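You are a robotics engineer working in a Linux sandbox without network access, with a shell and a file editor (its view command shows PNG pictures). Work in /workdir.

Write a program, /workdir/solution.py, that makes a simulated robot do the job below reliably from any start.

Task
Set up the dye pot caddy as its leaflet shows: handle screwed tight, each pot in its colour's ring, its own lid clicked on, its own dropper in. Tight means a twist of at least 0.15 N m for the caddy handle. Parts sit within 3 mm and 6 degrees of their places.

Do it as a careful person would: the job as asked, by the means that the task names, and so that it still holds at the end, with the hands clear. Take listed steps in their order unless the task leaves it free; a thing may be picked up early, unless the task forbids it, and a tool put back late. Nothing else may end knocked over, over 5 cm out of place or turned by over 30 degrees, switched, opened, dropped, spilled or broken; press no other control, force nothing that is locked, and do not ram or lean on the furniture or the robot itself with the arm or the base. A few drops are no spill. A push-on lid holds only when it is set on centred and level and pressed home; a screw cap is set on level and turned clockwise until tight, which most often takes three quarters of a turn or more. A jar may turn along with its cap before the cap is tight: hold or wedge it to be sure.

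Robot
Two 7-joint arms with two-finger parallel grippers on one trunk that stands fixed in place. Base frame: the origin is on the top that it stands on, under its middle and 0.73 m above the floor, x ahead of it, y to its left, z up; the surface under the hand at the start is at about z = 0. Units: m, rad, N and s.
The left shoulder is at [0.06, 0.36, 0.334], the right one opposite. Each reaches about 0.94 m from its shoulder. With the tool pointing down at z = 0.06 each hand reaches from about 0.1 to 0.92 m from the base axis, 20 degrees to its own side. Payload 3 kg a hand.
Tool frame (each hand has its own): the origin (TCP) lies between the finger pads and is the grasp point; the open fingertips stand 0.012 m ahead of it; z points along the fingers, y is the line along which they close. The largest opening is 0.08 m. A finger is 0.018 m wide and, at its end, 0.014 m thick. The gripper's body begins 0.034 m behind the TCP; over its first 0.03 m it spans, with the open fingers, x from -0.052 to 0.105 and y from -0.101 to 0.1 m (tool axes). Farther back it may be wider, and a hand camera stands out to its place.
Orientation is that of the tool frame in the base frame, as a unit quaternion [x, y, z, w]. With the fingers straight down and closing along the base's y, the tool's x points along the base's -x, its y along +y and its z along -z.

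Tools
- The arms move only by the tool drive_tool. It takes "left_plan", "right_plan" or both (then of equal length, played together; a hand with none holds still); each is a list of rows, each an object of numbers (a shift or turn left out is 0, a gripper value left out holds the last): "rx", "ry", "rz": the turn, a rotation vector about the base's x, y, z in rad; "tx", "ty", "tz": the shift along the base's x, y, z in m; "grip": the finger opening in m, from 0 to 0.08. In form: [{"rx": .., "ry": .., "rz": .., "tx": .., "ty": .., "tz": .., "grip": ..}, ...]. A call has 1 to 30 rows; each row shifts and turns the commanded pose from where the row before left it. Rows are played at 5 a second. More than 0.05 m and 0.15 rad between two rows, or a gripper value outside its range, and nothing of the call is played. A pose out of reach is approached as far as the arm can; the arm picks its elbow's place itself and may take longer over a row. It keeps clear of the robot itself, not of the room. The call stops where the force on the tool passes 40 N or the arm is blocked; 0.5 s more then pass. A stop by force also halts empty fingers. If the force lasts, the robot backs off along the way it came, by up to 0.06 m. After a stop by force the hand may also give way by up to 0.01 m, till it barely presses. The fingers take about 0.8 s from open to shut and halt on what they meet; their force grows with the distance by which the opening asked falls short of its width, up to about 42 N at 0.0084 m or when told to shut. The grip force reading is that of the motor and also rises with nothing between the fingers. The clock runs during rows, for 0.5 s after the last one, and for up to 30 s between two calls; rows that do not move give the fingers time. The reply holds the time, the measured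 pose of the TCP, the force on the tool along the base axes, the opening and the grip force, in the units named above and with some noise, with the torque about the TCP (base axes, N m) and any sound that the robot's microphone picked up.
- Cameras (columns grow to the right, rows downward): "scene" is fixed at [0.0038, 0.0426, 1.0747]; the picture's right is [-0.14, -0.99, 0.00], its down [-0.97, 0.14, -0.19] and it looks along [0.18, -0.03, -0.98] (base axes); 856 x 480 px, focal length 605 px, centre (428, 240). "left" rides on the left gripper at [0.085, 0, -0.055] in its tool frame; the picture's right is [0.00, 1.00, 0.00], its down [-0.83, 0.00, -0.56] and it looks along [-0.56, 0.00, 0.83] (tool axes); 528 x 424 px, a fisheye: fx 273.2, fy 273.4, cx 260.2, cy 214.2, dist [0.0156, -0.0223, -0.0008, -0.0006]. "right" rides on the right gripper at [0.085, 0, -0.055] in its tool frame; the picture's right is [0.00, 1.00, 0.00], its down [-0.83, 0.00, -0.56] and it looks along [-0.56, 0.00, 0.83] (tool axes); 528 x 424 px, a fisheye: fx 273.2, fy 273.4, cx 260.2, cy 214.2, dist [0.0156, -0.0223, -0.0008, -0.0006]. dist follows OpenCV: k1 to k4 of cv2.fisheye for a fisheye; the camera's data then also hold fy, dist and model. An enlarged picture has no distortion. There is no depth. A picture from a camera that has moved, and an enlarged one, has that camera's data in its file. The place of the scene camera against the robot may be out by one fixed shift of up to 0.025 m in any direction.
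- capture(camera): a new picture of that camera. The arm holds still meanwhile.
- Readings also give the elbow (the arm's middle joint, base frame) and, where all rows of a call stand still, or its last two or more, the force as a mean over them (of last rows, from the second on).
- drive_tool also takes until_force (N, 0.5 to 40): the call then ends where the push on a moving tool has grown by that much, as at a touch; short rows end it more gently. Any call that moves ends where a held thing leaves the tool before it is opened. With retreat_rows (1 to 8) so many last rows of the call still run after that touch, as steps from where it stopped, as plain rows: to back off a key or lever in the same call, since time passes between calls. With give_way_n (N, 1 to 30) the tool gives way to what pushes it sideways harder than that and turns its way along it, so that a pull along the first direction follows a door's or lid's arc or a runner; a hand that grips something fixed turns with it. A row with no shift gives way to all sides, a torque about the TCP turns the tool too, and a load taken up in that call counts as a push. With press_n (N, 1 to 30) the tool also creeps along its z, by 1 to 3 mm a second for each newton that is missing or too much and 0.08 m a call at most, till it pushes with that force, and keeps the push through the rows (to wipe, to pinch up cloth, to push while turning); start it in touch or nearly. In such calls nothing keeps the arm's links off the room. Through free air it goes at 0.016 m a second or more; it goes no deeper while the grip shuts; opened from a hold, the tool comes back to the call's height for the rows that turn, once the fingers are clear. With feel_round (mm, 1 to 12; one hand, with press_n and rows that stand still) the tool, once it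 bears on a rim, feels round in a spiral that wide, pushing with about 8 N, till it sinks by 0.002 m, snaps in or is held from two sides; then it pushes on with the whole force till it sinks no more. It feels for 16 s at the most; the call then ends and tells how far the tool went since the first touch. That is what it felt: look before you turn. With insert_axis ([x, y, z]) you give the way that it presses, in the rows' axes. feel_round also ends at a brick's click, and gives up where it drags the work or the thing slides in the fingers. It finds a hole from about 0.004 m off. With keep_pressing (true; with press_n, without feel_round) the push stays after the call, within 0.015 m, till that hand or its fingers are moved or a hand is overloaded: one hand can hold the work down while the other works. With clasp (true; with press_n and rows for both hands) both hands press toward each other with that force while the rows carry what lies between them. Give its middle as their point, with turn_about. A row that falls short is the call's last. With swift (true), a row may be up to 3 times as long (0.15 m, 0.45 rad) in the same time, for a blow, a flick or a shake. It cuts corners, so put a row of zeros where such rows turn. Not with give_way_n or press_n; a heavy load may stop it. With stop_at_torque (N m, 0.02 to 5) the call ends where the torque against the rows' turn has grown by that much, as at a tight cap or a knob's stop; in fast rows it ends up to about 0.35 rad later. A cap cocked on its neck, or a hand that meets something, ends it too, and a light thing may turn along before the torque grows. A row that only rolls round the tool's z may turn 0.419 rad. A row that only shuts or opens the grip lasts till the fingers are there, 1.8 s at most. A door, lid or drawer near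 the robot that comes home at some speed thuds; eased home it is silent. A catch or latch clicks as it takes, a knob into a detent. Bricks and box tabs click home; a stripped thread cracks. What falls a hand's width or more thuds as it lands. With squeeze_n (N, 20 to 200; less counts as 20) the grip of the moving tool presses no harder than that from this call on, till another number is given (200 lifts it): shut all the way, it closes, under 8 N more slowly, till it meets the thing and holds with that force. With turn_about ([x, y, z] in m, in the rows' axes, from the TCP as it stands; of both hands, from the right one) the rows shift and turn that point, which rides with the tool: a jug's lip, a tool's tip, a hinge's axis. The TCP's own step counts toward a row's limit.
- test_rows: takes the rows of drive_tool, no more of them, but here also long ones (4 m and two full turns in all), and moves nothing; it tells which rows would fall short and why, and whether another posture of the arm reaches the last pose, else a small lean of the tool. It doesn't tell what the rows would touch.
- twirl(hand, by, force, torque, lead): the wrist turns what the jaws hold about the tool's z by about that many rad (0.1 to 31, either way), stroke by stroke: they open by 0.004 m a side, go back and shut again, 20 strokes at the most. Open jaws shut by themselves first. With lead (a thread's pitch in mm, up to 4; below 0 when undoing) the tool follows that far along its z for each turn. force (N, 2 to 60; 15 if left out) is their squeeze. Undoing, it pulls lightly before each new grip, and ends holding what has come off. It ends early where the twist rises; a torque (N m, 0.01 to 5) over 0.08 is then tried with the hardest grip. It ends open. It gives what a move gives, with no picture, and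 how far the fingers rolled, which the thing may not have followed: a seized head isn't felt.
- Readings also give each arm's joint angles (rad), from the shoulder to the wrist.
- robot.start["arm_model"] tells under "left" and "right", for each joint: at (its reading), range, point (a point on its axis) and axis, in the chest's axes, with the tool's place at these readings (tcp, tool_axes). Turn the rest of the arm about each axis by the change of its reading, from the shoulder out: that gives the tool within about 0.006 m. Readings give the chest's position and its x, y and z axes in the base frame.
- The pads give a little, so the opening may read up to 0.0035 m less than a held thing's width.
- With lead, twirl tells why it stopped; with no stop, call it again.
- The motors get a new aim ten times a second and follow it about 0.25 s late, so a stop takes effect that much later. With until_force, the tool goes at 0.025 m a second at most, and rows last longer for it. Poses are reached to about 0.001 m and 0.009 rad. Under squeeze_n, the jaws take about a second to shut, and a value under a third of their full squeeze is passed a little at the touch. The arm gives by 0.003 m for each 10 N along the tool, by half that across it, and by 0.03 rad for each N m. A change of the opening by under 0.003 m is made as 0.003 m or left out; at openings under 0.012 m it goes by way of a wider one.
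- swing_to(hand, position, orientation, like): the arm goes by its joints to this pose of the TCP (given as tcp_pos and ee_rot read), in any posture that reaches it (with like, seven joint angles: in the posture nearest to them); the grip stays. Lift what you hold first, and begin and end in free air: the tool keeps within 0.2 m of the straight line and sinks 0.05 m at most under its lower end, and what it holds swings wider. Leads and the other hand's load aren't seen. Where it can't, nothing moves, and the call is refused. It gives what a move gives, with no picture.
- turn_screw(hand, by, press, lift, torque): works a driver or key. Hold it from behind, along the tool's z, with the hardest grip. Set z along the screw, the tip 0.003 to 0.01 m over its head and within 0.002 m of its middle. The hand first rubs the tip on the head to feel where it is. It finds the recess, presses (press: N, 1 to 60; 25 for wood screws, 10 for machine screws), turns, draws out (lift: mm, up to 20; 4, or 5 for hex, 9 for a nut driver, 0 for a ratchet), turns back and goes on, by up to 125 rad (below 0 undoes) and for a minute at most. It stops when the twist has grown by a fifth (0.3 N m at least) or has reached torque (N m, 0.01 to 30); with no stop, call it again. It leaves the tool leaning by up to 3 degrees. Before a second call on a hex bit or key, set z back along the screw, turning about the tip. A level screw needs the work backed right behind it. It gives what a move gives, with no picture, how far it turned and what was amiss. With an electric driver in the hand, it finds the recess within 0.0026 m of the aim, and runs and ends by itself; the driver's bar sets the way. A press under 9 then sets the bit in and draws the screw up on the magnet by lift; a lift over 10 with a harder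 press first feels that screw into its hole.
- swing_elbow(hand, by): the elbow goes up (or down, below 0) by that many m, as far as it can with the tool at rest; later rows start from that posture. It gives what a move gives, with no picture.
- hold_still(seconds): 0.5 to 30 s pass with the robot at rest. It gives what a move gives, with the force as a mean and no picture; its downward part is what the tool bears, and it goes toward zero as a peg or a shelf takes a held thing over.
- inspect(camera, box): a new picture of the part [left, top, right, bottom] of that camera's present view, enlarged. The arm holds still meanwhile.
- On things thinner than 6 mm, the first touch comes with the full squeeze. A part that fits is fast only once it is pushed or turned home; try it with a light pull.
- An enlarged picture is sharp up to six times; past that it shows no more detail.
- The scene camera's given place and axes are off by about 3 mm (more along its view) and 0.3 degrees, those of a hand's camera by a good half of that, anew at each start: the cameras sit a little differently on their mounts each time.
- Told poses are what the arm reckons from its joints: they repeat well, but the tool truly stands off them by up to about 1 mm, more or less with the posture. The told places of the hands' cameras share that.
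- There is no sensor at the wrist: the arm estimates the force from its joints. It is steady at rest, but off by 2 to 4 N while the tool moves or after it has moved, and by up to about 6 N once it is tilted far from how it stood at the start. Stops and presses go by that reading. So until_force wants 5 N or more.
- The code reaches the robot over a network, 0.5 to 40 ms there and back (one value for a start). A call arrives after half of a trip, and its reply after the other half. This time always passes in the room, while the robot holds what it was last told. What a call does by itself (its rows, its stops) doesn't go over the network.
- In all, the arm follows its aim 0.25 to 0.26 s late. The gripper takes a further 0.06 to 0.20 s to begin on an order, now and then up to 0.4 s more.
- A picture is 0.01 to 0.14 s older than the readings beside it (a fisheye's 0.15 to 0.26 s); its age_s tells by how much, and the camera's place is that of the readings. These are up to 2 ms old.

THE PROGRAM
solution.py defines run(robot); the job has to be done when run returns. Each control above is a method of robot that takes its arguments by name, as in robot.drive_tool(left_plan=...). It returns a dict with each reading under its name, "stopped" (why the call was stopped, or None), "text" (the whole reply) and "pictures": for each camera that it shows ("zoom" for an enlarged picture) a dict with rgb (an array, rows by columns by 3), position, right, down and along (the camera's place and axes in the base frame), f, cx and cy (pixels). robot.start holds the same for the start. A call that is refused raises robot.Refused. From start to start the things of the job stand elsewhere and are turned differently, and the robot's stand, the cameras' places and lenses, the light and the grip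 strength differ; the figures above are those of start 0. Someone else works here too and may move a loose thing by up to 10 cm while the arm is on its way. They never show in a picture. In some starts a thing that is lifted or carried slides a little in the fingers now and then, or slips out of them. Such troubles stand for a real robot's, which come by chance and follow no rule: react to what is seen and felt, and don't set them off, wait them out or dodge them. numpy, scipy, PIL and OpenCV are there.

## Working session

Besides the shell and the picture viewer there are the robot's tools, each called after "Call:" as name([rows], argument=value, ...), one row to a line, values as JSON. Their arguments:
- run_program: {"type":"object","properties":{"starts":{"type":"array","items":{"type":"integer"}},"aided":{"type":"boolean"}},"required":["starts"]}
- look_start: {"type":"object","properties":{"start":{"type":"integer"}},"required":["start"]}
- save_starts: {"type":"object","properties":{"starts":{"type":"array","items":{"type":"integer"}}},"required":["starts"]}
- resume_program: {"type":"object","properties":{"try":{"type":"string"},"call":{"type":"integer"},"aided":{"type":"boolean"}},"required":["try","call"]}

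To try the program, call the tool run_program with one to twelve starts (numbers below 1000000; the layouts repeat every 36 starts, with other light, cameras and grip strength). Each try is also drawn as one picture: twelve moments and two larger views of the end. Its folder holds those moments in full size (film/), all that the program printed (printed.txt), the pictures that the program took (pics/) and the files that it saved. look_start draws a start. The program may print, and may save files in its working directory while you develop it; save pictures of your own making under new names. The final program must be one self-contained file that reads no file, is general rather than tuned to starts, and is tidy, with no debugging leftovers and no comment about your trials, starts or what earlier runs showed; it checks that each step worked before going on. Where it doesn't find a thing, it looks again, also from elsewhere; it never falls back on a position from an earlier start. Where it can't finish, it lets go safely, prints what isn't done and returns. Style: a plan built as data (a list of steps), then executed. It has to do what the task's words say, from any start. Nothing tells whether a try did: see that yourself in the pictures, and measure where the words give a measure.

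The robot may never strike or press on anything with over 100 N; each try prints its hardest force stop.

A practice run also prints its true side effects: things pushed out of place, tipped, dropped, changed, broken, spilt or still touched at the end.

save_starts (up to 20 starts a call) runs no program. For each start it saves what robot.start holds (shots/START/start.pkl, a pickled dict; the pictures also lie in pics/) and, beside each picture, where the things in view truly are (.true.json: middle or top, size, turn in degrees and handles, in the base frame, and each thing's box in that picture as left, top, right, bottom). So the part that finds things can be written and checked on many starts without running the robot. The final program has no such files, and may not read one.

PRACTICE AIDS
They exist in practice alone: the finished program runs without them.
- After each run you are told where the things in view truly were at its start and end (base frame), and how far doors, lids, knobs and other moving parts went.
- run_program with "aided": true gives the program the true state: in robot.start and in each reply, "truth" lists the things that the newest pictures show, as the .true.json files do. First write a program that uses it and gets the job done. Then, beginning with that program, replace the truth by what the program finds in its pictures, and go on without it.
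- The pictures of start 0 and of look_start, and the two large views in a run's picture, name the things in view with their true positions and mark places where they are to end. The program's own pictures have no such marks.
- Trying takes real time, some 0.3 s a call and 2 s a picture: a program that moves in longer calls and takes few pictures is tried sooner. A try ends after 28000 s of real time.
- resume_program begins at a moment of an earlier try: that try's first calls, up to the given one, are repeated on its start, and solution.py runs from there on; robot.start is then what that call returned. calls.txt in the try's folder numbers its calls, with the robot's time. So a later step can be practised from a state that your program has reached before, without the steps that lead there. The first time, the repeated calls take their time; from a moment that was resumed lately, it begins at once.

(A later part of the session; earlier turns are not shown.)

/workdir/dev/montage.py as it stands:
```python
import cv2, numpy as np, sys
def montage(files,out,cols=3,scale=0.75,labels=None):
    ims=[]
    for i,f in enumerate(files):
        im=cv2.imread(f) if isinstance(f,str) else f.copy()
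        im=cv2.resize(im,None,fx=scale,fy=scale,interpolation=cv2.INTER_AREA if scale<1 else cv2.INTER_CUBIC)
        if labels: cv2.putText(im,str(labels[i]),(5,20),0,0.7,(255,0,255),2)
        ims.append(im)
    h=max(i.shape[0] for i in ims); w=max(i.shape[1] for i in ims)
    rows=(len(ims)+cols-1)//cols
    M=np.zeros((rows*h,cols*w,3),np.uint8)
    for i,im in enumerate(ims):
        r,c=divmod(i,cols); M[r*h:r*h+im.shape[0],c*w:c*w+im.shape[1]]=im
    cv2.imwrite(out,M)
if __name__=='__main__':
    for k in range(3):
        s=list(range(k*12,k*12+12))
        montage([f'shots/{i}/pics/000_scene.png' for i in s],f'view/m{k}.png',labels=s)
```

```bash
cd /workdir/runs/005_start0; ls . pics film; cat calls.txt; cut -c1-700 printed.txt | grep -v -E '^(left_|right_|chest)' | head -60; grep -n "test_rows\|reach" printed.txt | cut -c1-900
```

```text
.:
calls.txt
film
film.png
pics
printed.txt
solution.py

film:
00_0s.png
01_0s.png
02_0s.png
03_5s.png
04_5s.png
05_5s.png
06_5s.png
07_5s.png
08_5s.png
09_6s.png
10_6s.png
11_6s.png

pics:
000_left.json
000_left.png
000_right.json
000_right.png
000_scene.json
000_scene.png
001_zoom.json
001_zoom.png
004_right.json
004_right.png
005_zoom.json
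005_zoom.png
006_zoom.json
006_zoom.png
007_zoom.json
007_zoom.png
011_right.json
011_right.png
012_zoom.json
012_zoom.png
1 0.0 s inspect
2 1.5 s drive_tool
3 3.0 s drive_tool
4 3.0 s capture
5 3.1 s inspect
6 3.1 s inspect
7 3.1 s inspect
8 3.1 s test_rows
9 5.1 s swing_to
10 5.1 s capture
11 5.1 s inspect
12 6.1 s hold_still
['Refused', 'start']
[{'name': 'pot caddy', 'centre': [0.341, -0.159, 0.019], 'size': [0.196, 0.196, 0.038], 'yaw': 172.0, 'tilt': 0, 'foot_top_z': [0.0, 0.038]}, {'name': 'dye pot', 'centre': [0.242, -0.342, 0.029], 'size': [0.052, 0.051, 0.058], 'yaw': 66.0, 'tilt': 0, 'foot_top_z': [0.0, 0.058]}, {'name': 'dropper', 'centre': [0.354, 0.223, 0.058], 'size': [0.021, 0.021, 0.106], 'yaw': -108.0, 'tilt': 2, 'foot_top_z': [0.005, 0.112]}, {'name': 'dye pot', 'centre': [0.174, 0.129, 0.029], 'size': [0.052, 0.051, 0.058], 'yaw': -117.0, 'tilt': 0, 'foot_top_z': [0.0, 0.058]}, {'name': 'dropper', 'centre': [0.382, 0.314, 0.058], 'size': [0.021, 0.021, 0.106], 'yaw': -108.0, 'tilt': 2, 'foot_top_z': [0.005, 0.112]},
0.64 times; it has an f, cx and cy of its own
{'zoom': {'position': array([ 0.4062, -0.205 ,  0.3257]), 'right': array([-4.e-04,  1.e+00, -8.e-04]), 'down': array([8.262e-01, 8.000e-04, 5.634e-01]), 'along': array([ 5.634e-01, -4.000e-04, -8.262e-01]), 'f': 174.0, 'cx': 154.6, 'cy': 154.6, 'age_s': 0.208, 'rgb': (528, 528, 3)}} 1.5623748302459717
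time: 1.5
left joints allow a turn about the tool's z of: [3.665, -1.92]
right joints allow a turn about the tool's z of: [2.618, -4.014]
time: 3.0
right joints allow a turn about the tool's z of: [2.269, -5.061]
taken ['right'] 1.6238446235656738
5.33 times; it has an f, cx and cy of its own
{'zoom': {'position': array([0.0038, 0.0426, 1.0747]), 'right': array([-0.1386, -0.9904,  0.    ]), 'down': array([-0.9729,  0.1361, -0.1867]), 'along': array([ 0.1849, -0.0259, -0.9824]), 'f': 3224.6, 'cx': -676.0, 'cy': 906.7, 'age_s': 0.11, 'rgb': (480, 856, 3)}}
{'stopped': None, 'text': 'right hand would fall short: row 2, 3 (row 2: the arm would meet the other arm; short by 0.336 m and 0.0 rad; no clear posture reaches the last pose from here)', 'right hand would fall short': 'row 2, 3 (row 2: the arm would meet the other arm; short by 0.336 m and 0.0 rad; no clear posture reaches the last pose from here)', 'truth': [{'name': 'pot caddy', 'centre': [0.341, -0.159, 0.019], 'size': [0.196, 0.196, 0.038], 'yaw': 172.0, 'tilt': 0, 'foot_top_z': [0.0, 0.038]}, {'name': 'dye pot', 'centre': [0.242, -0.342, 0.029], 'size': [0.052, 0.051, 0.058], 'yaw': 66.0, 'tilt': 0, 'foot_top_z': [0.0, 0.058]}, {'name': 'dropper', 'centre': [0.354, 0.223, 0.058], 'siz
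time: 5.1
time: 6.1
49:{'stopped': None, 'text': 'right hand would fall short: row 2, 3 (row 2: the arm would meet the other arm; short by 0.336 m and 0.0 rad; no clear posture reaches the last pose from here)', 'right hand would fall short': 'row 2, 3 (row 2: the arm would meet the other arm; short by 0.336 m and 0.0 rad; no clear posture reaches the last pose from here)', 'truth': [{'name': 'pot caddy', 'centre': [0.341, -0.159, 0.019], 'size': [0.196, 0.196, 0.038], 'yaw': 172.0, 'tilt': 0, 'foot_top_z': [0.0, 0.038]}, {'name': 'dye pot', 'centre': [0.242, -0.342, 0.029], 'size': [0.052, 0.051, 0.058], 'yaw': 66.0, 'tilt': 0, 'foot_top_z': [0.0, 0.058]}, {'name': 'dropper', 'centre': [0.354, 0.223, 0.058], 'size': [0.021, 0.021, 0.106], 'yaw': -108.0, 'tilt': 2, 'foot_top_z': [0.005, 0.112]}, {'name': 'dye pot', 'centre': [0.174, 0.129, 0.029], 'size': [0.052, 0.051, 0.058], 'yaw': -117.0, 'tilt': 0, 'fo
```

View /workdir/runs/005_start0/film.png

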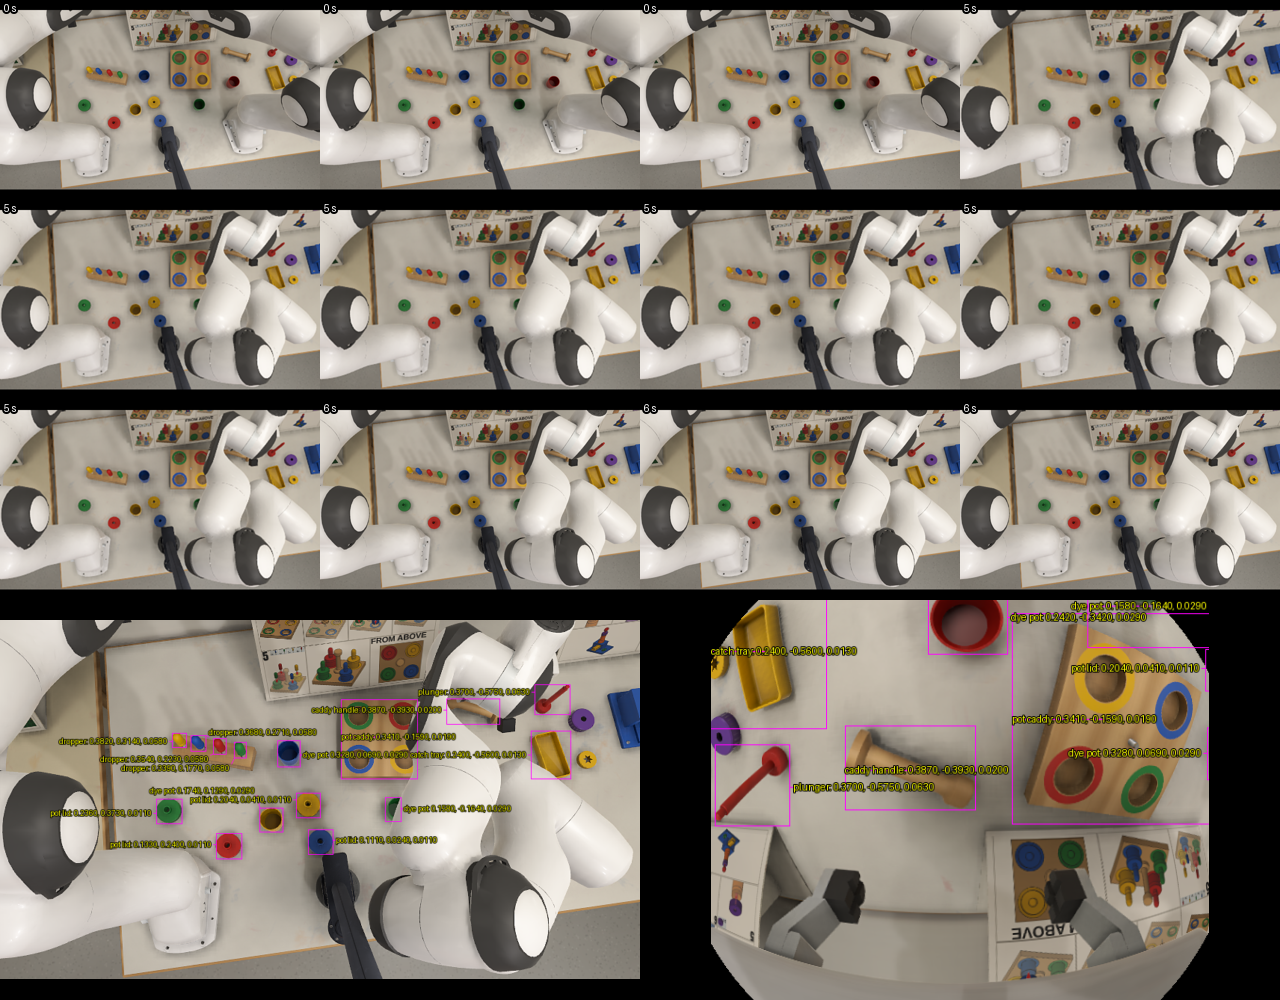

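```bash
cd /workdir; python3 - <<'E'
import sys; sys.path.insert(0,'dev')
from montage import *
p='runs/005_start0/pics/'
a=cv2.rotate(cv2.imread(p+'007_zoom.png'),cv2.ROTATE_180)
montage([p+'005_zoom.png',p+'006_zoom.png',p+'011_right.png',p+'012_zoom.png'],'view/a.png',cols=2,scale=1)
E
cat runs/005_start0/pics/012_zoom.json; sed -n 1,30p runs/005_start0/printed.txt | cut -c1-200 | grep -v "^\[{"
```

```text
{"position": [0.2654, -0.35, 0.2552], "right": [0.0008, 1.0, -0.0001], "down": [0.8265, -0.0006, 0.563], "along": [0.563, -0.0006, -0.8265], "f": 611.4, "cx": 264.4, "cy": 460.6, "age_s": 0.231}['Refused', 'start']
0.64 times; it has an f, cx and cy of its own
{'zoom': {'position': array([ 0.4062, -0.205 ,  0.3257]), 'right': array([-4.e-04,  1.e+00, -8.e-04]), 'down': array([8.262e-01, 8.000e-04, 5.634e-01]), 'along': array([ 5.634e-01, -4.000e-04, -8.262e
time: 1.5
left_tcp_pos: [0.5727, 0.2995, 0.3502]
left_ee_rot: [0.0, 1.0, 0.0, 0.001]
left_force: [-1.0, -1.6, -0.7]
left_wrist_torque: [0.06, -0.15, 0.15]
left_finger_gap: 0.08
left_grasp_force: 0.0
left_joint angles: [0.082, -0.108, 0.035, 2.149, 0.005, 1.1, 0.115]
left_elbow: [0.108, 0.3531, 0.6569]
right_tcp_pos: [0.4904, -0.2058, 0.3711]
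right_ee_rot: [0.0, 1.0, 0.0, 0.001]
right_force: [-0.5, 2.6, 0.2]
right_wrist_torque: [-0.13, 0.03, 0.01]
right_finger_gap: 0.08
right_grasp_force: 0.0
right_joint angles: [-0.18, -0.342, 0.478, 2.292, 0.169, 1.161, 0.206]
right_elbow: [0.0301, -0.3159, 0.6557]
left joints allow a turn about the tool's z of: [3.665, -1.92]
right joints allow a turn about the tool's z of: [2.618, -4.014]
chest position: [0.0, -0.0001, 0.334]
chest axes: [[1.0, 0.0, 0.0], [0.0, 1.0, 0.0], [0.0, 0.0, 1.0]] ['stopped', 'text', 'time', 'left_tcp_pos', 'left_ee_rot', 'left_force', 'left_wrist_torque', 'left_finger_gap', 'left_grasp_force', 'le
time: 3.0
left_tcp_pos: [0.5727, 0.2993, 0.3493]
left_ee_rot: [0.0, 1.0, 0.0, 0.0]
left_force: [-1.0, -1.6, -0.7]
left_wrist_torque: [0.04, -0.15, 0.16]
```

View /workdir/view/a.png

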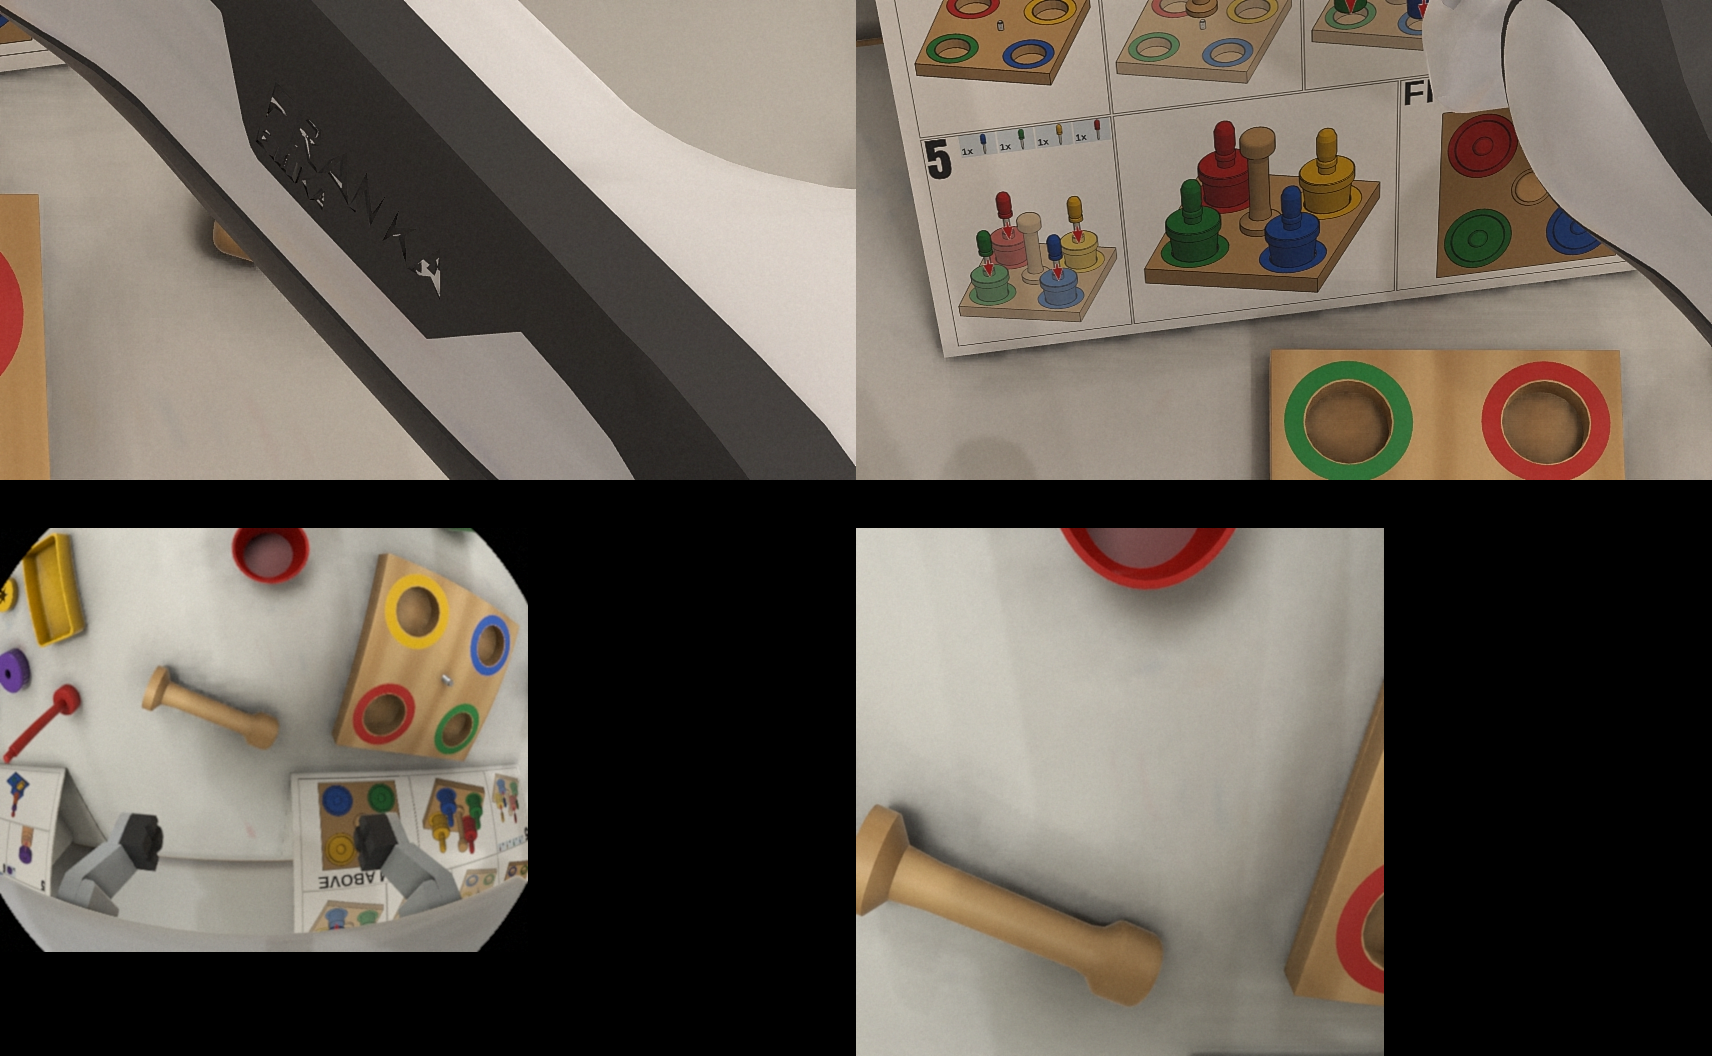

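```bash
cd /workdir; cat > dev/lib0.py <<'E'
import numpy as np, time
from scipy.spatial.transform import Rotation as Rot
DOWN=np.array([[-1.,0,0],[0,1,0],[0,0,-1]])
def ori(yaw=0,tilt=0,roll=0):
    # yaw (deg) about base z; tilt (deg) about tool y
    return Rot.from_euler('z',yaw,degrees=True).as_matrix()@DOWN@Rot.from_euler('y',tilt,degrees=True).as_matrix()@Rot.from_euler('x',roll,degrees=True).as_matrix()
class B:
    def __init__(s,robot):
        s.robot=robot; s.r=robot.start
    def call(s,name,quiet=False,**k):
        t=time.time()
        r=getattr(s.robot,name)(**k)
        if 'left_tcp_pos' in r: s.r=r
        if r.get('stopped'): print('STOP',name,r['stopped'])
        s.last=r
        return r
    def pose(s,h): return np.array(s.r[h+'_tcp_pos']),Rot.from_quat(s.r[h+'_ee_rot']).as_matrix()
    def show(s,h,tag=''):
        r=s.r; print(tag,'t',r['time'],r[h+'_tcp_pos'],'F',r[h+'_force'],'T',r[h+'_wrist_torque'],'gap',r[h+'_finger_gap'],r[h+'_grasp_force'],'q',r[h+'_joint angles'])
        for l in r['text'].split('\n'):
            if not l.startswith(('left','right','chest','time')): print('    ',l[:300])
    def move(s,h,p,R=None,step=.03,grip=None,**k):
        p0,R0=s.pose(h); R=R0 if R is None else R
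        d=np.array(p)-p0; w=Rot.from_matrix(R@R0.T).as_rotvec()
        n=int(max(1,np.ceil(np.linalg.norm(d)/step),np.ceil(np.linalg.norm(w)/.13)))
        row=dict(zip(('tx','ty','tz','rx','ry','rz'),map(float,np.r_[d,w]/n)))
        if grip is not None: row['grip']=grip
        while n>0:
            r=s.call('drive_tool',**{h+'_plan':[row]*min(n,30)},**k); n-=30
            if r['stopped']: break
        return r
    def grip(s,h,g,**k): return s.call('drive_tool',**{h+'_plan':[{'grip':g},{},{}]},**k)
    def zoom(s,h,P,size):
        # enlarged picture about world point P
        p,R=s.pose(h); c=p+R@[.085,0,-.055]
        ax=R@np.array([[0,1,0],[-.826,0,-.564],[-.564,0,.826]]).T
        v=ax.T@(np.array(P)-c); th=np.arctan2(np.hypot(v[0],v[1]),v[2]); 
        u=v[:2]/max(1e-9,np.hypot(v[0],v[1]))*th*273.2+[260.2,214.2]
        box=[int(max(0,u[0]-size)),int(max(0,u[1]-size)),int(min(528,u[0]+size)),int(min(424,u[1]+size))]
        return s.call('inspect',camera=h,box=box)
    def aim(s,h,P,dist,yaw,tilt,**k):
        R=ori(yaw,tilt); c=np.array(P)-dist*(R@[-.564,0,.826]); s.move(h,c-R@[.085,0,-.055],R,**k); s.show(h,'aim')
    def truth(s,*names):
        for t in s.last.get('truth',[]):
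            if any(n in t['name'] for n in names): print('   truth',t['name'],t['centre'],t['yaw'],t['tilt'],t['foot_top_z'])
E
cat dev/lib0.py > solution.py; cat >> solution.py <<'E'
def run(robot):
    b=B(robot)
    b.call('drive_tool',left_plan=[{'tz':.025}]*5,right_plan=[{'tz':.025}]*5)
    # leaflet
    b.move('right',[.42,-.1,.37],ori(0,-10)); b.show('right')
    b.call('capture',camera='right'); b.zoom('right',[.55,-.1,.13],140)
    # caddy
    b.aim('right',[.341,-.159,.03],.26,0,0); b.call('capture',camera='right'); b.zoom('right',[.341,-.159,.03],110); b.zoom('right',[.341,-.159,.03],25)
    # handle
    b.move('right',[.40,-.35,.25],ori(0,0))
    b.aim('right',[.387,-.393,.02],.18,-20,15); b.zoom('right',[.387,-.393,.02],110)
    b.move('right',[.40,-.35,.3],ori(0,0))
    b.move('right',[.35,-.1,.3],ori(70,0))
    # blue pot
    b.aim('right',[.328,.069,.03],.17,70,0); b.zoom('right',[.328,.069,.03],65)
    b.move('right',[.3,.0,.22],ori(70,0))
    b.aim('right',[.204,.041,.011],.15,90,0); b.zoom('right',[.204,.041,.011],65)
    b.move('right',[.3,.0,.25],ori(70,0))
    b.aim('right',[.354,.223,.07],.2,70,-20); b.zoom('right',[.354,.223,.07],100)
    b.move('right',[.35,-.0,.3],ori(70,0))
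    # look at the other hand
    b.move('left',[.45,.33,.30],ori(0,0))
    b.move('right',[.42,-.02,.40],ori(90,-56)); b.show('right'); b.show('left')
    b.call('capture',camera='right'); b.zoom('right',[.45,.33,.40],120)
    b.move('left',[.45,.33,.30],ori(90,0)); b.show('left')
    b.zoom('right',[.45,.33,.40],120)
    b.call('capture',camera='scene')
E
```

```text
(no output)
```

Call:
run_program(starts=[0])

```text
start 0: the program ran to its end; ended at 31 s after 29 calls; force stops 0; side effects: none; picture: runs/006_start0/film.png
truly, at the start (base frame, m): pot caddy middle [0.341, -0.159, 0.019], turned 172.0 degrees; dye pot middle [0.242, -0.342, 0.029], turned 66.0 degrees; dropper middle [0.354, 0.223, 0.058], turned -108.0 degrees; dye pot middle [0.174, 0.129, 0.029], turned -117.0 degrees; dropper middle [0.382, 0.314, 0.058], turned -108.0 degrees; dye pot middle [0.158, -0.164, 0.029], turned 115.0 degrees; dropper middle [0.339, 0.177, 0.058], turned -108.0 degrees; dye pot middle [0.328, 0.069, 0.029], turned -75.0 degrees; dropper middle [0.368, 0.271, 0.058], turned -108.0 degrees; caddy handle middle [0.387, -0.393, 0.02], turned 63.0 degrees; pot lid middle [0.133, 0.24, 0.011], turned -135.0 degrees; pot lid middle [0.204, 0.041, 0.011], turned -83.0 degrees; pot lid middle [0.236, 0.373, 0.011], turned -150.0 degrees; pot lid middle [0.111, 0.024, 0.011], turned 32.0 degrees; dye pot caddy leaflet middle [0.576, -0.103, 0.133], turned -90.0 degrees; dropper block middle [0.36, 0.246, 0.02], turned -108.0 degrees
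truly, at the end (base frame, m): pot caddy middle [0.341, -0.159, 0.019], turned 172.0 degrees; dye pot middle [0.242, -0.342, 0.029], turned 66.0 degrees; dropper middle [0.354, 0.223, 0.058], turned -108.0 degrees; dye pot middle [0.174, 0.129, 0.029], turned -117.0 degrees; dropper middle [0.382, 0.314, 0.058], turned -108.0 degrees; dye pot middle [0.158, -0.164, 0.029], turned 115.0 degrees; dropper middle [0.339, 0.177, 0.058], turned -108.0 degrees; dye pot middle [0.328, 0.069, 0.029], turned -75.0 degrees; dropper middle [0.368, 0.271, 0.058], turned -108.0 degrees; caddy handle middle [0.387, -0.393, 0.02], turned 63.0 degrees; pot lid middle [0.133, 0.24, 0.011], turned -135.0 degrees; pot lid middle [0.204, 0.041, 0.011], turned -83.0 degrees; pot lid middle [0.236, 0.373, 0.011], turned -150.0 degrees; pot lid middle [0.111, 0.024, 0.011], turned 32.0 degrees; dropper block middle [0.36, 0.246, 0.02], turned -108.0 degrees; dye pot caddy leaflet middle [0.576, -0.103, 0.133], turned -90.0 degrees
 t 3.0 [0.4201, -0.1, 0.3692] F [1.0, 2.3, 1.9] T [0.02, 0.14, 0.03] gap 0.08 0.1 q [-0.066, -0.534, 0.656, 2.436, 0.271, 1.007, 0.414]
aim t 5.2 [0.2789, -0.1593, 0.1902] F [-0.3, 3.5, 0.8] T [-0.12, 0.1, 0.11] gap 0.08 0.1 q [0.225, -0.644, 0.661, 2.993, 0.559, 0.761, 0.36]
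aim t 8.8 [0.394, -0.3958, 0.1138] F [0.2, 0.4, 1.0] T [0.11, 0.1, 0.14] gap 0.08 0.1 q [-0.389, -0.04, 0.269, 2.758, 0.113, 0.679, 0.131]
aim t 15.6 [0.3238, 0.0586, 0.115] F [0.2, 2.3, 0.4] T [-0.21, 0.11, 0.04] gap 0.08 0.0 q [0.37, 0.291, 0.604, 2.405, -0.332, 0.524, 0.024]
aim t 18.8 [0.2046, 0.0416, 0.0798] F [2.0, 3.2, -0.3] T [-0.08, 0.26, 0.14] gap 0.08 0.0 q [0.489, 0.265, 0.648, 2.609, -0.492, 0.363, 0.019]
aim t 22.6 [0.3311, 0.1633, 0.1636] F [1.3, 1.9, 0.2] T [-0.09, 0.26, 0.26] gap 0.08 0.1 q [0.44, 0.353, 0.597, 2.29, -0.49, 0.244, 0.213]
 t 28.3 [0.42, -0.0197, 0.3993] F [1.5, 1.7, -0.2] T [-0.11, 0.33, 0.32] gap 0.08 0.0 q [0.44, -0.389, 0.117, 2.494, 1.269, 0.883, -1.817]
 t 28.3 [0.4509, 0.3295, 0.3002] F [0.0, -0.6, 0.0] T [-0.04, -0.08, 0.09] gap 0.08 0.1 q [0.066, -0.44, 0.01, 2.609, 0.005, 0.972, 0.073]
 t 31.4 [0.4493, 0.3291, 0.2997] F [0.2, -1.3, 0.4] T [0.12, 0.15, 0.12] gap 0.08 0.0 q [-0.204, -0.461, 0.278, 2.611, 0.145, 0.981, 1.536]
```

```bash
cd /workdir; ls runs/006_start0/pics/*.png; python3 - <<'E'
import sys,glob; sys.path.insert(0,'dev')
from montage import *
f=sorted(glob.glob('runs/006_start0/pics/*zoom.png'))
montage(f,'view/a.png',cols=3,scale=1,labels=[x[-12:-9] for x in f])
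E
```

```text
runs/006_start0/pics/000_left.png
runs/006_start0/pics/000_right.png
runs/006_start0/pics/000_scene.png
runs/006_start0/pics/003_right.png
runs/006_start0/pics/004_zoom.png
runs/006_start0/pics/007_right.png
runs/006_start0/pics/008_zoom.png
runs/006_start0/pics/009_zoom.png
runs/006_start0/pics/012_zoom.png
runs/006_start0/pics/017_zoom.png
runs/006_start0/pics/021_zoom.png
runs/006_start0/pics/025_zoom.png
runs/006_start0/pics/030_right.png
runs/006_start0/pics/031_zoom.png
runs/006_start0/pics/033_zoom.png
runs/006_start0/pics/034_scene.png
```

View /workdir/view/a.png

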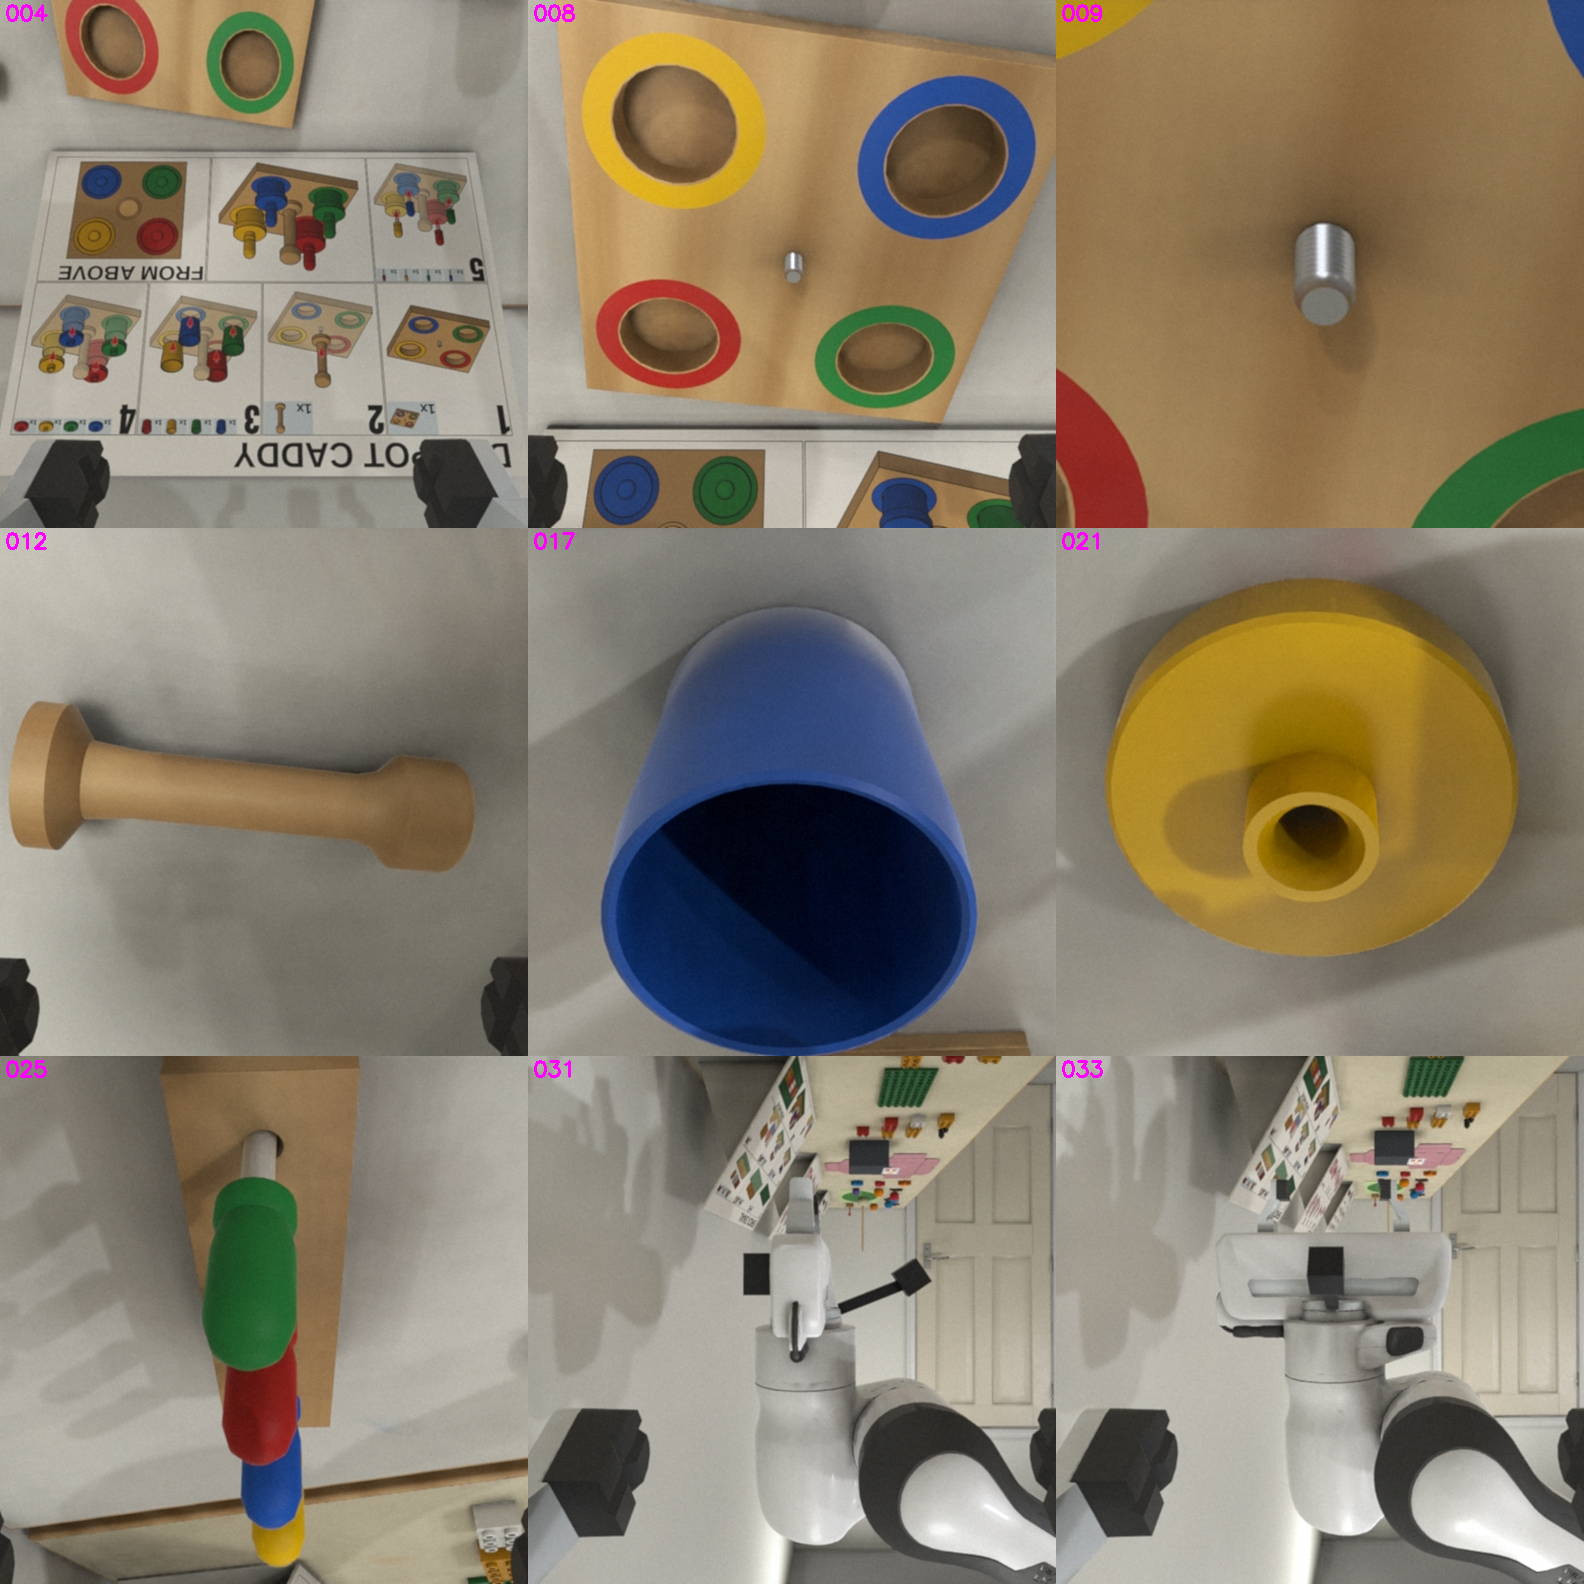

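```bash
cd /workdir; cat > dev/cam0.py <<'E'
import json, numpy as np, cv2
class Cam:
    def __init__(s,path):
        d=json.load(open(path+'.json')); s.d=d
        s.im=cv2.imread(path+'.png'); s.p=np.array(d['position']); s.R=np.array([d['right'],d['down'],d['along']])
        s.f=d['f']; s.c=np.array([d['cx'],d['cy']]); s.dist=d.get('dist')
    def proj(s,P):
        v=(np.asarray(P)-s.p)@s.R.T
        if s.dist is None: return v[...,:2]/v[...,2:]*s.f+s.c
        r=np.hypot(v[...,0],v[...,1]);t=np.arctan2(r,v[...,2]);k=s.dist
        td=t*(1+k[0]*t**2+k[1]*t**4+k[2]*t**6+k[3]*t**8)
        return v[...,:2]*(td/r)[...,None]*s.f+s.c
    def ray(s,u):
        m=(np.asarray(u,float)-s.c)/s.f
        if s.dist is None: v=np.r_[m,1]
        else:
            td=np.hypot(*m);t=td;k=s.dist
            for _ in range(10): t=td/(1+k[0]*t**2+k[1]*t**4+k[2]*t**6+k[3]*t**8)
            v=np.r_[m/td*np.sin(t),np.cos(t)]
        v=v@s.R; return v/np.linalg.norm(v)
    def onz(s,u,z):
        d=s.ray(u); return s.p+d*(z-s.p[2])/d[2]
E
python3 - <<'E'
import sys; sys.path.insert(0,'dev')
from cam0 import *
np.set_printoptions(precision=4,suppress=True)
P='runs/006_start0/pics/'
c=Cam(P+'008_zoom')
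hsv=cv2.cvtColor(c.im,cv2.COLOR_BGR2HSV)
for z in (.024,.026,.028):
  cs=[]
  for n,(lo,hi,s) in dict(y=(20,30,170),b=(100,125,100),g=(50,85,90),r=(-8,5,150)).items():
    h=hsv[...,0].astype(int); h[h>165]-=180
    m=((h>=lo)&(h<=hi)&(hsv[...,1]>s)).astype(np.uint8); m[440:]=0
    cn,hi_=cv2.findContours(m,cv2.RETR_CCOMP,cv2.CHAIN_APPROX_NONE)
    cn=sorted(cn,key=len)[-2:]
    for k in cn:
        X=np.array([c.onz(u,z) for u in k[:,0]])[:,:2]
        a=np.linalg.lstsq(np.c_[2*X,np.ones(len(X))],(X**2).sum(1),rcond=None)[0]
        r=np.sqrt(a[2]+a[:2]@a[:2]); print(z,n,a[:2],round(r,4),round(np.std(np.linalg.norm(X-a[:2],axis=1)),5),end=' | ')
    cs.append(a[:2]); print()
  cs=np.array(cs); print(cs.mean(0),np.linalg.norm(cs-cs.mean(0),axis=1))
  cor=np.array([c.onz(u,z) for u in [(58,388),(413,422)]]); print('edge',np.linalg.norm(cor[0]-cor[1]))
# pot
def rz(c,u,xy):
    d=c.ray(u); o=c.p
    e=np.array(xy)-o[:2]; L=np.linalg.norm(e); e/=L
    return lambda z:(o[:2]+d[:2]*(z-o[2])/d[2]-xy)@e
def circ(c,near,far,z):
    a,b=c.onz(near,z),c.onz(far,z); return (a+b)[:2]/2,np.linalg.norm(a-b)/2
c=Cam(P+'017_zoom'); print('pot rim outer',circ(c,(262,246),(262,530),.058),'inner',circ(c,(262,256),(262,520),.058),circ(c,(74,385),(449,385),.058), 'bottom near',c.onz((262,79),0), c.p)
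c=Cam(P+'021_zoom')
print('lid neck outer',circ(c,(255,264),(255,372),.022),'inner',circ(c,(255,276),(255,362),.022),circ(c,(187,320),(324,320),.022))
for z in (.010,.011,.012,.013): print(z,'lid top',circ(c,(255,95),(255,427),z),'neck base near',c.onz((255,228),z),'chamfer',c.onz((255,84),z-.001))
print('lid bottom near',c.onz((255,50),0),c.p)
c=Cam(P+'009_zoom'); print('stud',circ(c,(268,288),(268,325),.038),circ(c,(238,270),(299,270),.032),c.onz((268,222),.026))
E
```

```text
0.024 y [ 0.2796 -0.2055] 0.0255 0.00012 | 0.024 y [ 0.2797 -0.2055] 0.0356 0.00013 | 
0.024 b [ 0.2951 -0.0964] 0.0257 0.00012 | 0.024 b [ 0.295  -0.0964] 0.0354 0.00013 | 
0.024 g [ 0.4046 -0.1118] 0.0261 0.00021 | 0.024 g [ 0.4044 -0.1118] 0.0352 0.00019 | 
0.024 r [ 0.3892 -0.2212] 0.026 0.0002 | 0.024 r [ 0.3889 -0.2211] 0.0353 0.00016 | 
[ 0.342  -0.1587] [0.0779 0.0781 0.078  0.0781]
edge 0.19610451435167744
0.026 y [ 0.2788 -0.2051] 0.0253 0.00012 | 0.026 y [ 0.2789 -0.2051] 0.0353 0.00013 | 
0.026 b [ 0.2942 -0.0969] 0.0255 0.00012 | 0.026 b [ 0.294 -0.097] 0.0351 0.00013 | 
0.026 g [ 0.4027 -0.1122] 0.0258 0.00021 | 0.026 g [ 0.4025 -0.1122] 0.0349 0.00019 | 
0.026 r [ 0.3874 -0.2206] 0.0258 0.00019 | 0.026 r [ 0.3871 -0.2206] 0.035 0.00016 | 
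[ 0.3406 -0.1587] [0.0772 0.0774 0.0773 0.0774]
edge 0.1943314174768883
0.028 y [ 0.278  -0.2047] 0.025 0.00011 | 0.028 y [ 0.2781 -0.2046] 0.035 0.00013 | 
0.028 b [ 0.2933 -0.0975] 0.0252 0.00012 | 0.028 b [ 0.2931 -0.0975] 0.0348 0.00012 | 
0.028 g [ 0.4008 -0.1126] 0.0256 0.00021 | 0.028 g [ 0.4006 -0.1127] 0.0346 0.00019 | 
0.028 r [ 0.3856 -0.22  ] 0.0255 0.00019 | 0.028 r [ 0.3854 -0.22  ] 0.0347 0.00016 | 
[ 0.3393 -0.1587] [0.0765 0.0767 0.0766 0.0767]
edge 0.19255832060209918
pot rim outer (array([0.3302, 0.0727]), np.float64(0.025947255331426267)) inner (array([0.3301, 0.0723]), np.float64(0.024088654105219365)) (array([0.3292, 0.0698]), np.float64(0.025826384593928556)) bottom near [0.3227 0.0515 0.    ] [ 0.295  -0.0205  0.1705]
lid neck outer (array([0.2056, 0.0427]), np.float64(0.008905655385457685)) inner (array([0.2056, 0.0428]), np.float64(0.007097562993973062)) (array([0.2056, 0.0427]), np.float64(0.009076235926725351))
0.01 lid top (array([0.2058, 0.0443]), np.float64(0.02842212466762468)) neck base near [0.2057 0.0359 0.01  ] chamfer [0.2056 0.0148 0.009 ]
0.011 lid top (array([0.2058, 0.0436]), np.float64(0.02819583386613086)) neck base near [0.2057 0.0352 0.011 ] chamfer [0.2056 0.0143 0.01  ]
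0.012 lid top (array([0.2057, 0.0429]), np.float64(0.027969543064637028)) neck base near [0.2057 0.0346 0.012 ] chamfer [0.2056 0.0139 0.011 ]
0.013 lid top (array([0.2057, 0.0422]), np.float64(0.0277432522631432)) neck base near [0.2057 0.034  0.013 ] chamfer [0.2056 0.0134 0.012 ]
lid bottom near [ 0.2057  0.0139 -0.    ] [ 0.2041 -0.0421  0.1356]
stud (array([ 0.342 , -0.1586]), np.float64(0.002938479832544234)) (array([ 0.3404, -0.1586]), np.float64(0.0040046806463873656)) [ 0.3368 -0.1587  0.026 ]
```

```bash
cd /workdir; python3 - <<'E'
import json
for t in json.load(open('shots/28/pics/000_scene.true.json'))['things']: print(t['name'],t['centre'],t['yaw'],t['box'])
E
cat dev/lib0.py > solution.py; cat >> solution.py <<'E'
def run(robot):
    b=B(robot)
    for t in robot.start['truth']:
        pass
    for box in ([300,325,450,409],[330,385,473,465],[460,325,603,405],[300,175,460,265],[265,255,465,367],[430,80,750,390],[470,0,740,150]):
        b.call('inspect',camera='scene',box=box)
E
```

```text
pot caddy [0.352, -0.086, 0.019] -92.0 [277, 266, 455, 355]
dye pot [0.445, -0.367, 0.029] 38.0 [507, 336, 558, 407]
dropper [0.455, 0.157, 0.058] -90.0 [365, 193, 376, 233]
dye pot [0.342, 0.228, 0.029] -2.0 [283, 215, 313, 254]
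dropper [0.453, 0.251, 0.058] -90.0 [346, 182, 357, 220]
dye pot [0.451, -0.254, 0.029] -20.0 [463, 298, 506, 358]
dropper [0.455, 0.108, 0.058] -90.0 [374, 198, 387, 240]
dye pot [0.533, 0.129, 0.029] -53.0 [403, 217, 432, 255]
dropper [0.454, 0.206, 0.058] -90.0 [354, 187, 366, 226]
caddy handle [0.297, -0.279, 0.02] 179.0 [312, 338, 436, 401]
pot lid [0.186, 0.217, 0.011] 103.0 [193, 250, 229, 270]
pot lid [0.269, -0.36, 0.011] 29.0 [344, 406, 404, 451]
pot lid [0.298, 0.111, 0.011] 68.0 [272, 260, 309, 281]
pot lid [0.193, -0.172, 0.011] -93.0 [233, 343, 284, 376]
dye pot caddy leaflet [0.623, -0.176, 0.133] -90.0 [436, 105, 735, 386]
dropper block [0.453, 0.181, 0.02] -90.0 [337, 215, 398, 267]
```

Call:
run_program(starts=[28], aided=true)

```text
start 28: the program ran to its end; ended at 0 s after 7 calls; force stops 0; side effects: none; picture: runs/007_start28/film.png
truly, at the start (base frame, m): pot caddy middle [0.352, -0.086, 0.019], turned -92.0 degrees; dye pot middle [0.445, -0.367, 0.029], turned 38.0 degrees; dropper middle [0.455, 0.157, 0.058], turned -90.0 degrees; dye pot middle [0.342, 0.228, 0.029], turned -2.0 degrees; dropper middle [0.453, 0.251, 0.058], turned -90.0 degrees; dye pot middle [0.451, -0.254, 0.029], turned -20.0 degrees; dropper middle [0.455, 0.108, 0.058], turned -90.0 degrees; dye pot middle [0.533, 0.129, 0.029], turned -53.0 degrees; dropper middle [0.454, 0.206, 0.058], turned -90.0 degrees; caddy handle middle [0.297, -0.279, 0.02], turned 179.0 degrees; pot lid middle [0.186, 0.217, 0.011], turned 103.0 degrees; pot lid middle [0.269, -0.36, 0.011], turned 29.0 degrees; pot lid middle [0.298, 0.111, 0.011], turned 68.0 degrees; pot lid middle [0.193, -0.172, 0.011], turned -93.0 degrees; dye pot caddy leaflet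 middle [0.623, -0.176, 0.133], turned -90.0 degrees; dropper block middle [0.453, 0.181, 0.02], turned -90.0 degrees
truly, at the end (base frame, m): pot caddy middle [0.352, -0.086, 0.019], turned -92.0 degrees; dye pot middle [0.445, -0.367, 0.029], turned 38.0 degrees; dropper middle [0.455, 0.157, 0.058], turned -90.0 degrees; dye pot middle [0.342, 0.228, 0.029], turned -2.0 degrees; dropper middle [0.453, 0.251, 0.058], turned -90.0 degrees; dye pot middle [0.451, -0.254, 0.029], turned -20.0 degrees; dropper middle [0.455, 0.108, 0.058], turned -90.0 degrees; dye pot middle [0.533, 0.129, 0.029], turned -53.0 degrees; dropper middle [0.454, 0.206, 0.058], turned -90.0 degrees; caddy handle middle [0.297, -0.279, 0.02], turned 179.0 degrees; pot lid middle [0.186, 0.217, 0.011], turned 103.0 degrees; pot lid middle [0.269, -0.36, 0.011], turned 29.0 degrees; pot lid middle [0.298, 0.111, 0.011], turned 68.0 degrees; pot lid middle [0.193, -0.172, 0.011], turned -93.0 degrees; dye pot caddy leaflet middle [0.623, -0.176, 0.133], turned -90.0 degrees; dropper block middle [0.453, 0.181, 0.02], turned -90.0 degrees
```

```bash
cd /workdir; python3 - <<'E'
import sys,glob; sys.path.insert(0,'dev')
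from montage import *
f=sorted(glob.glob('runs/007_start28/pics/*zoom.png'))
montage([f[i] for i in (0,1,2,3,5,6)],'view/a.png',cols=2,scale=1,labels=[f[i][-12:-9] for i in (0,1,2,3,5,6)])
E
```

```text
(no output)
```

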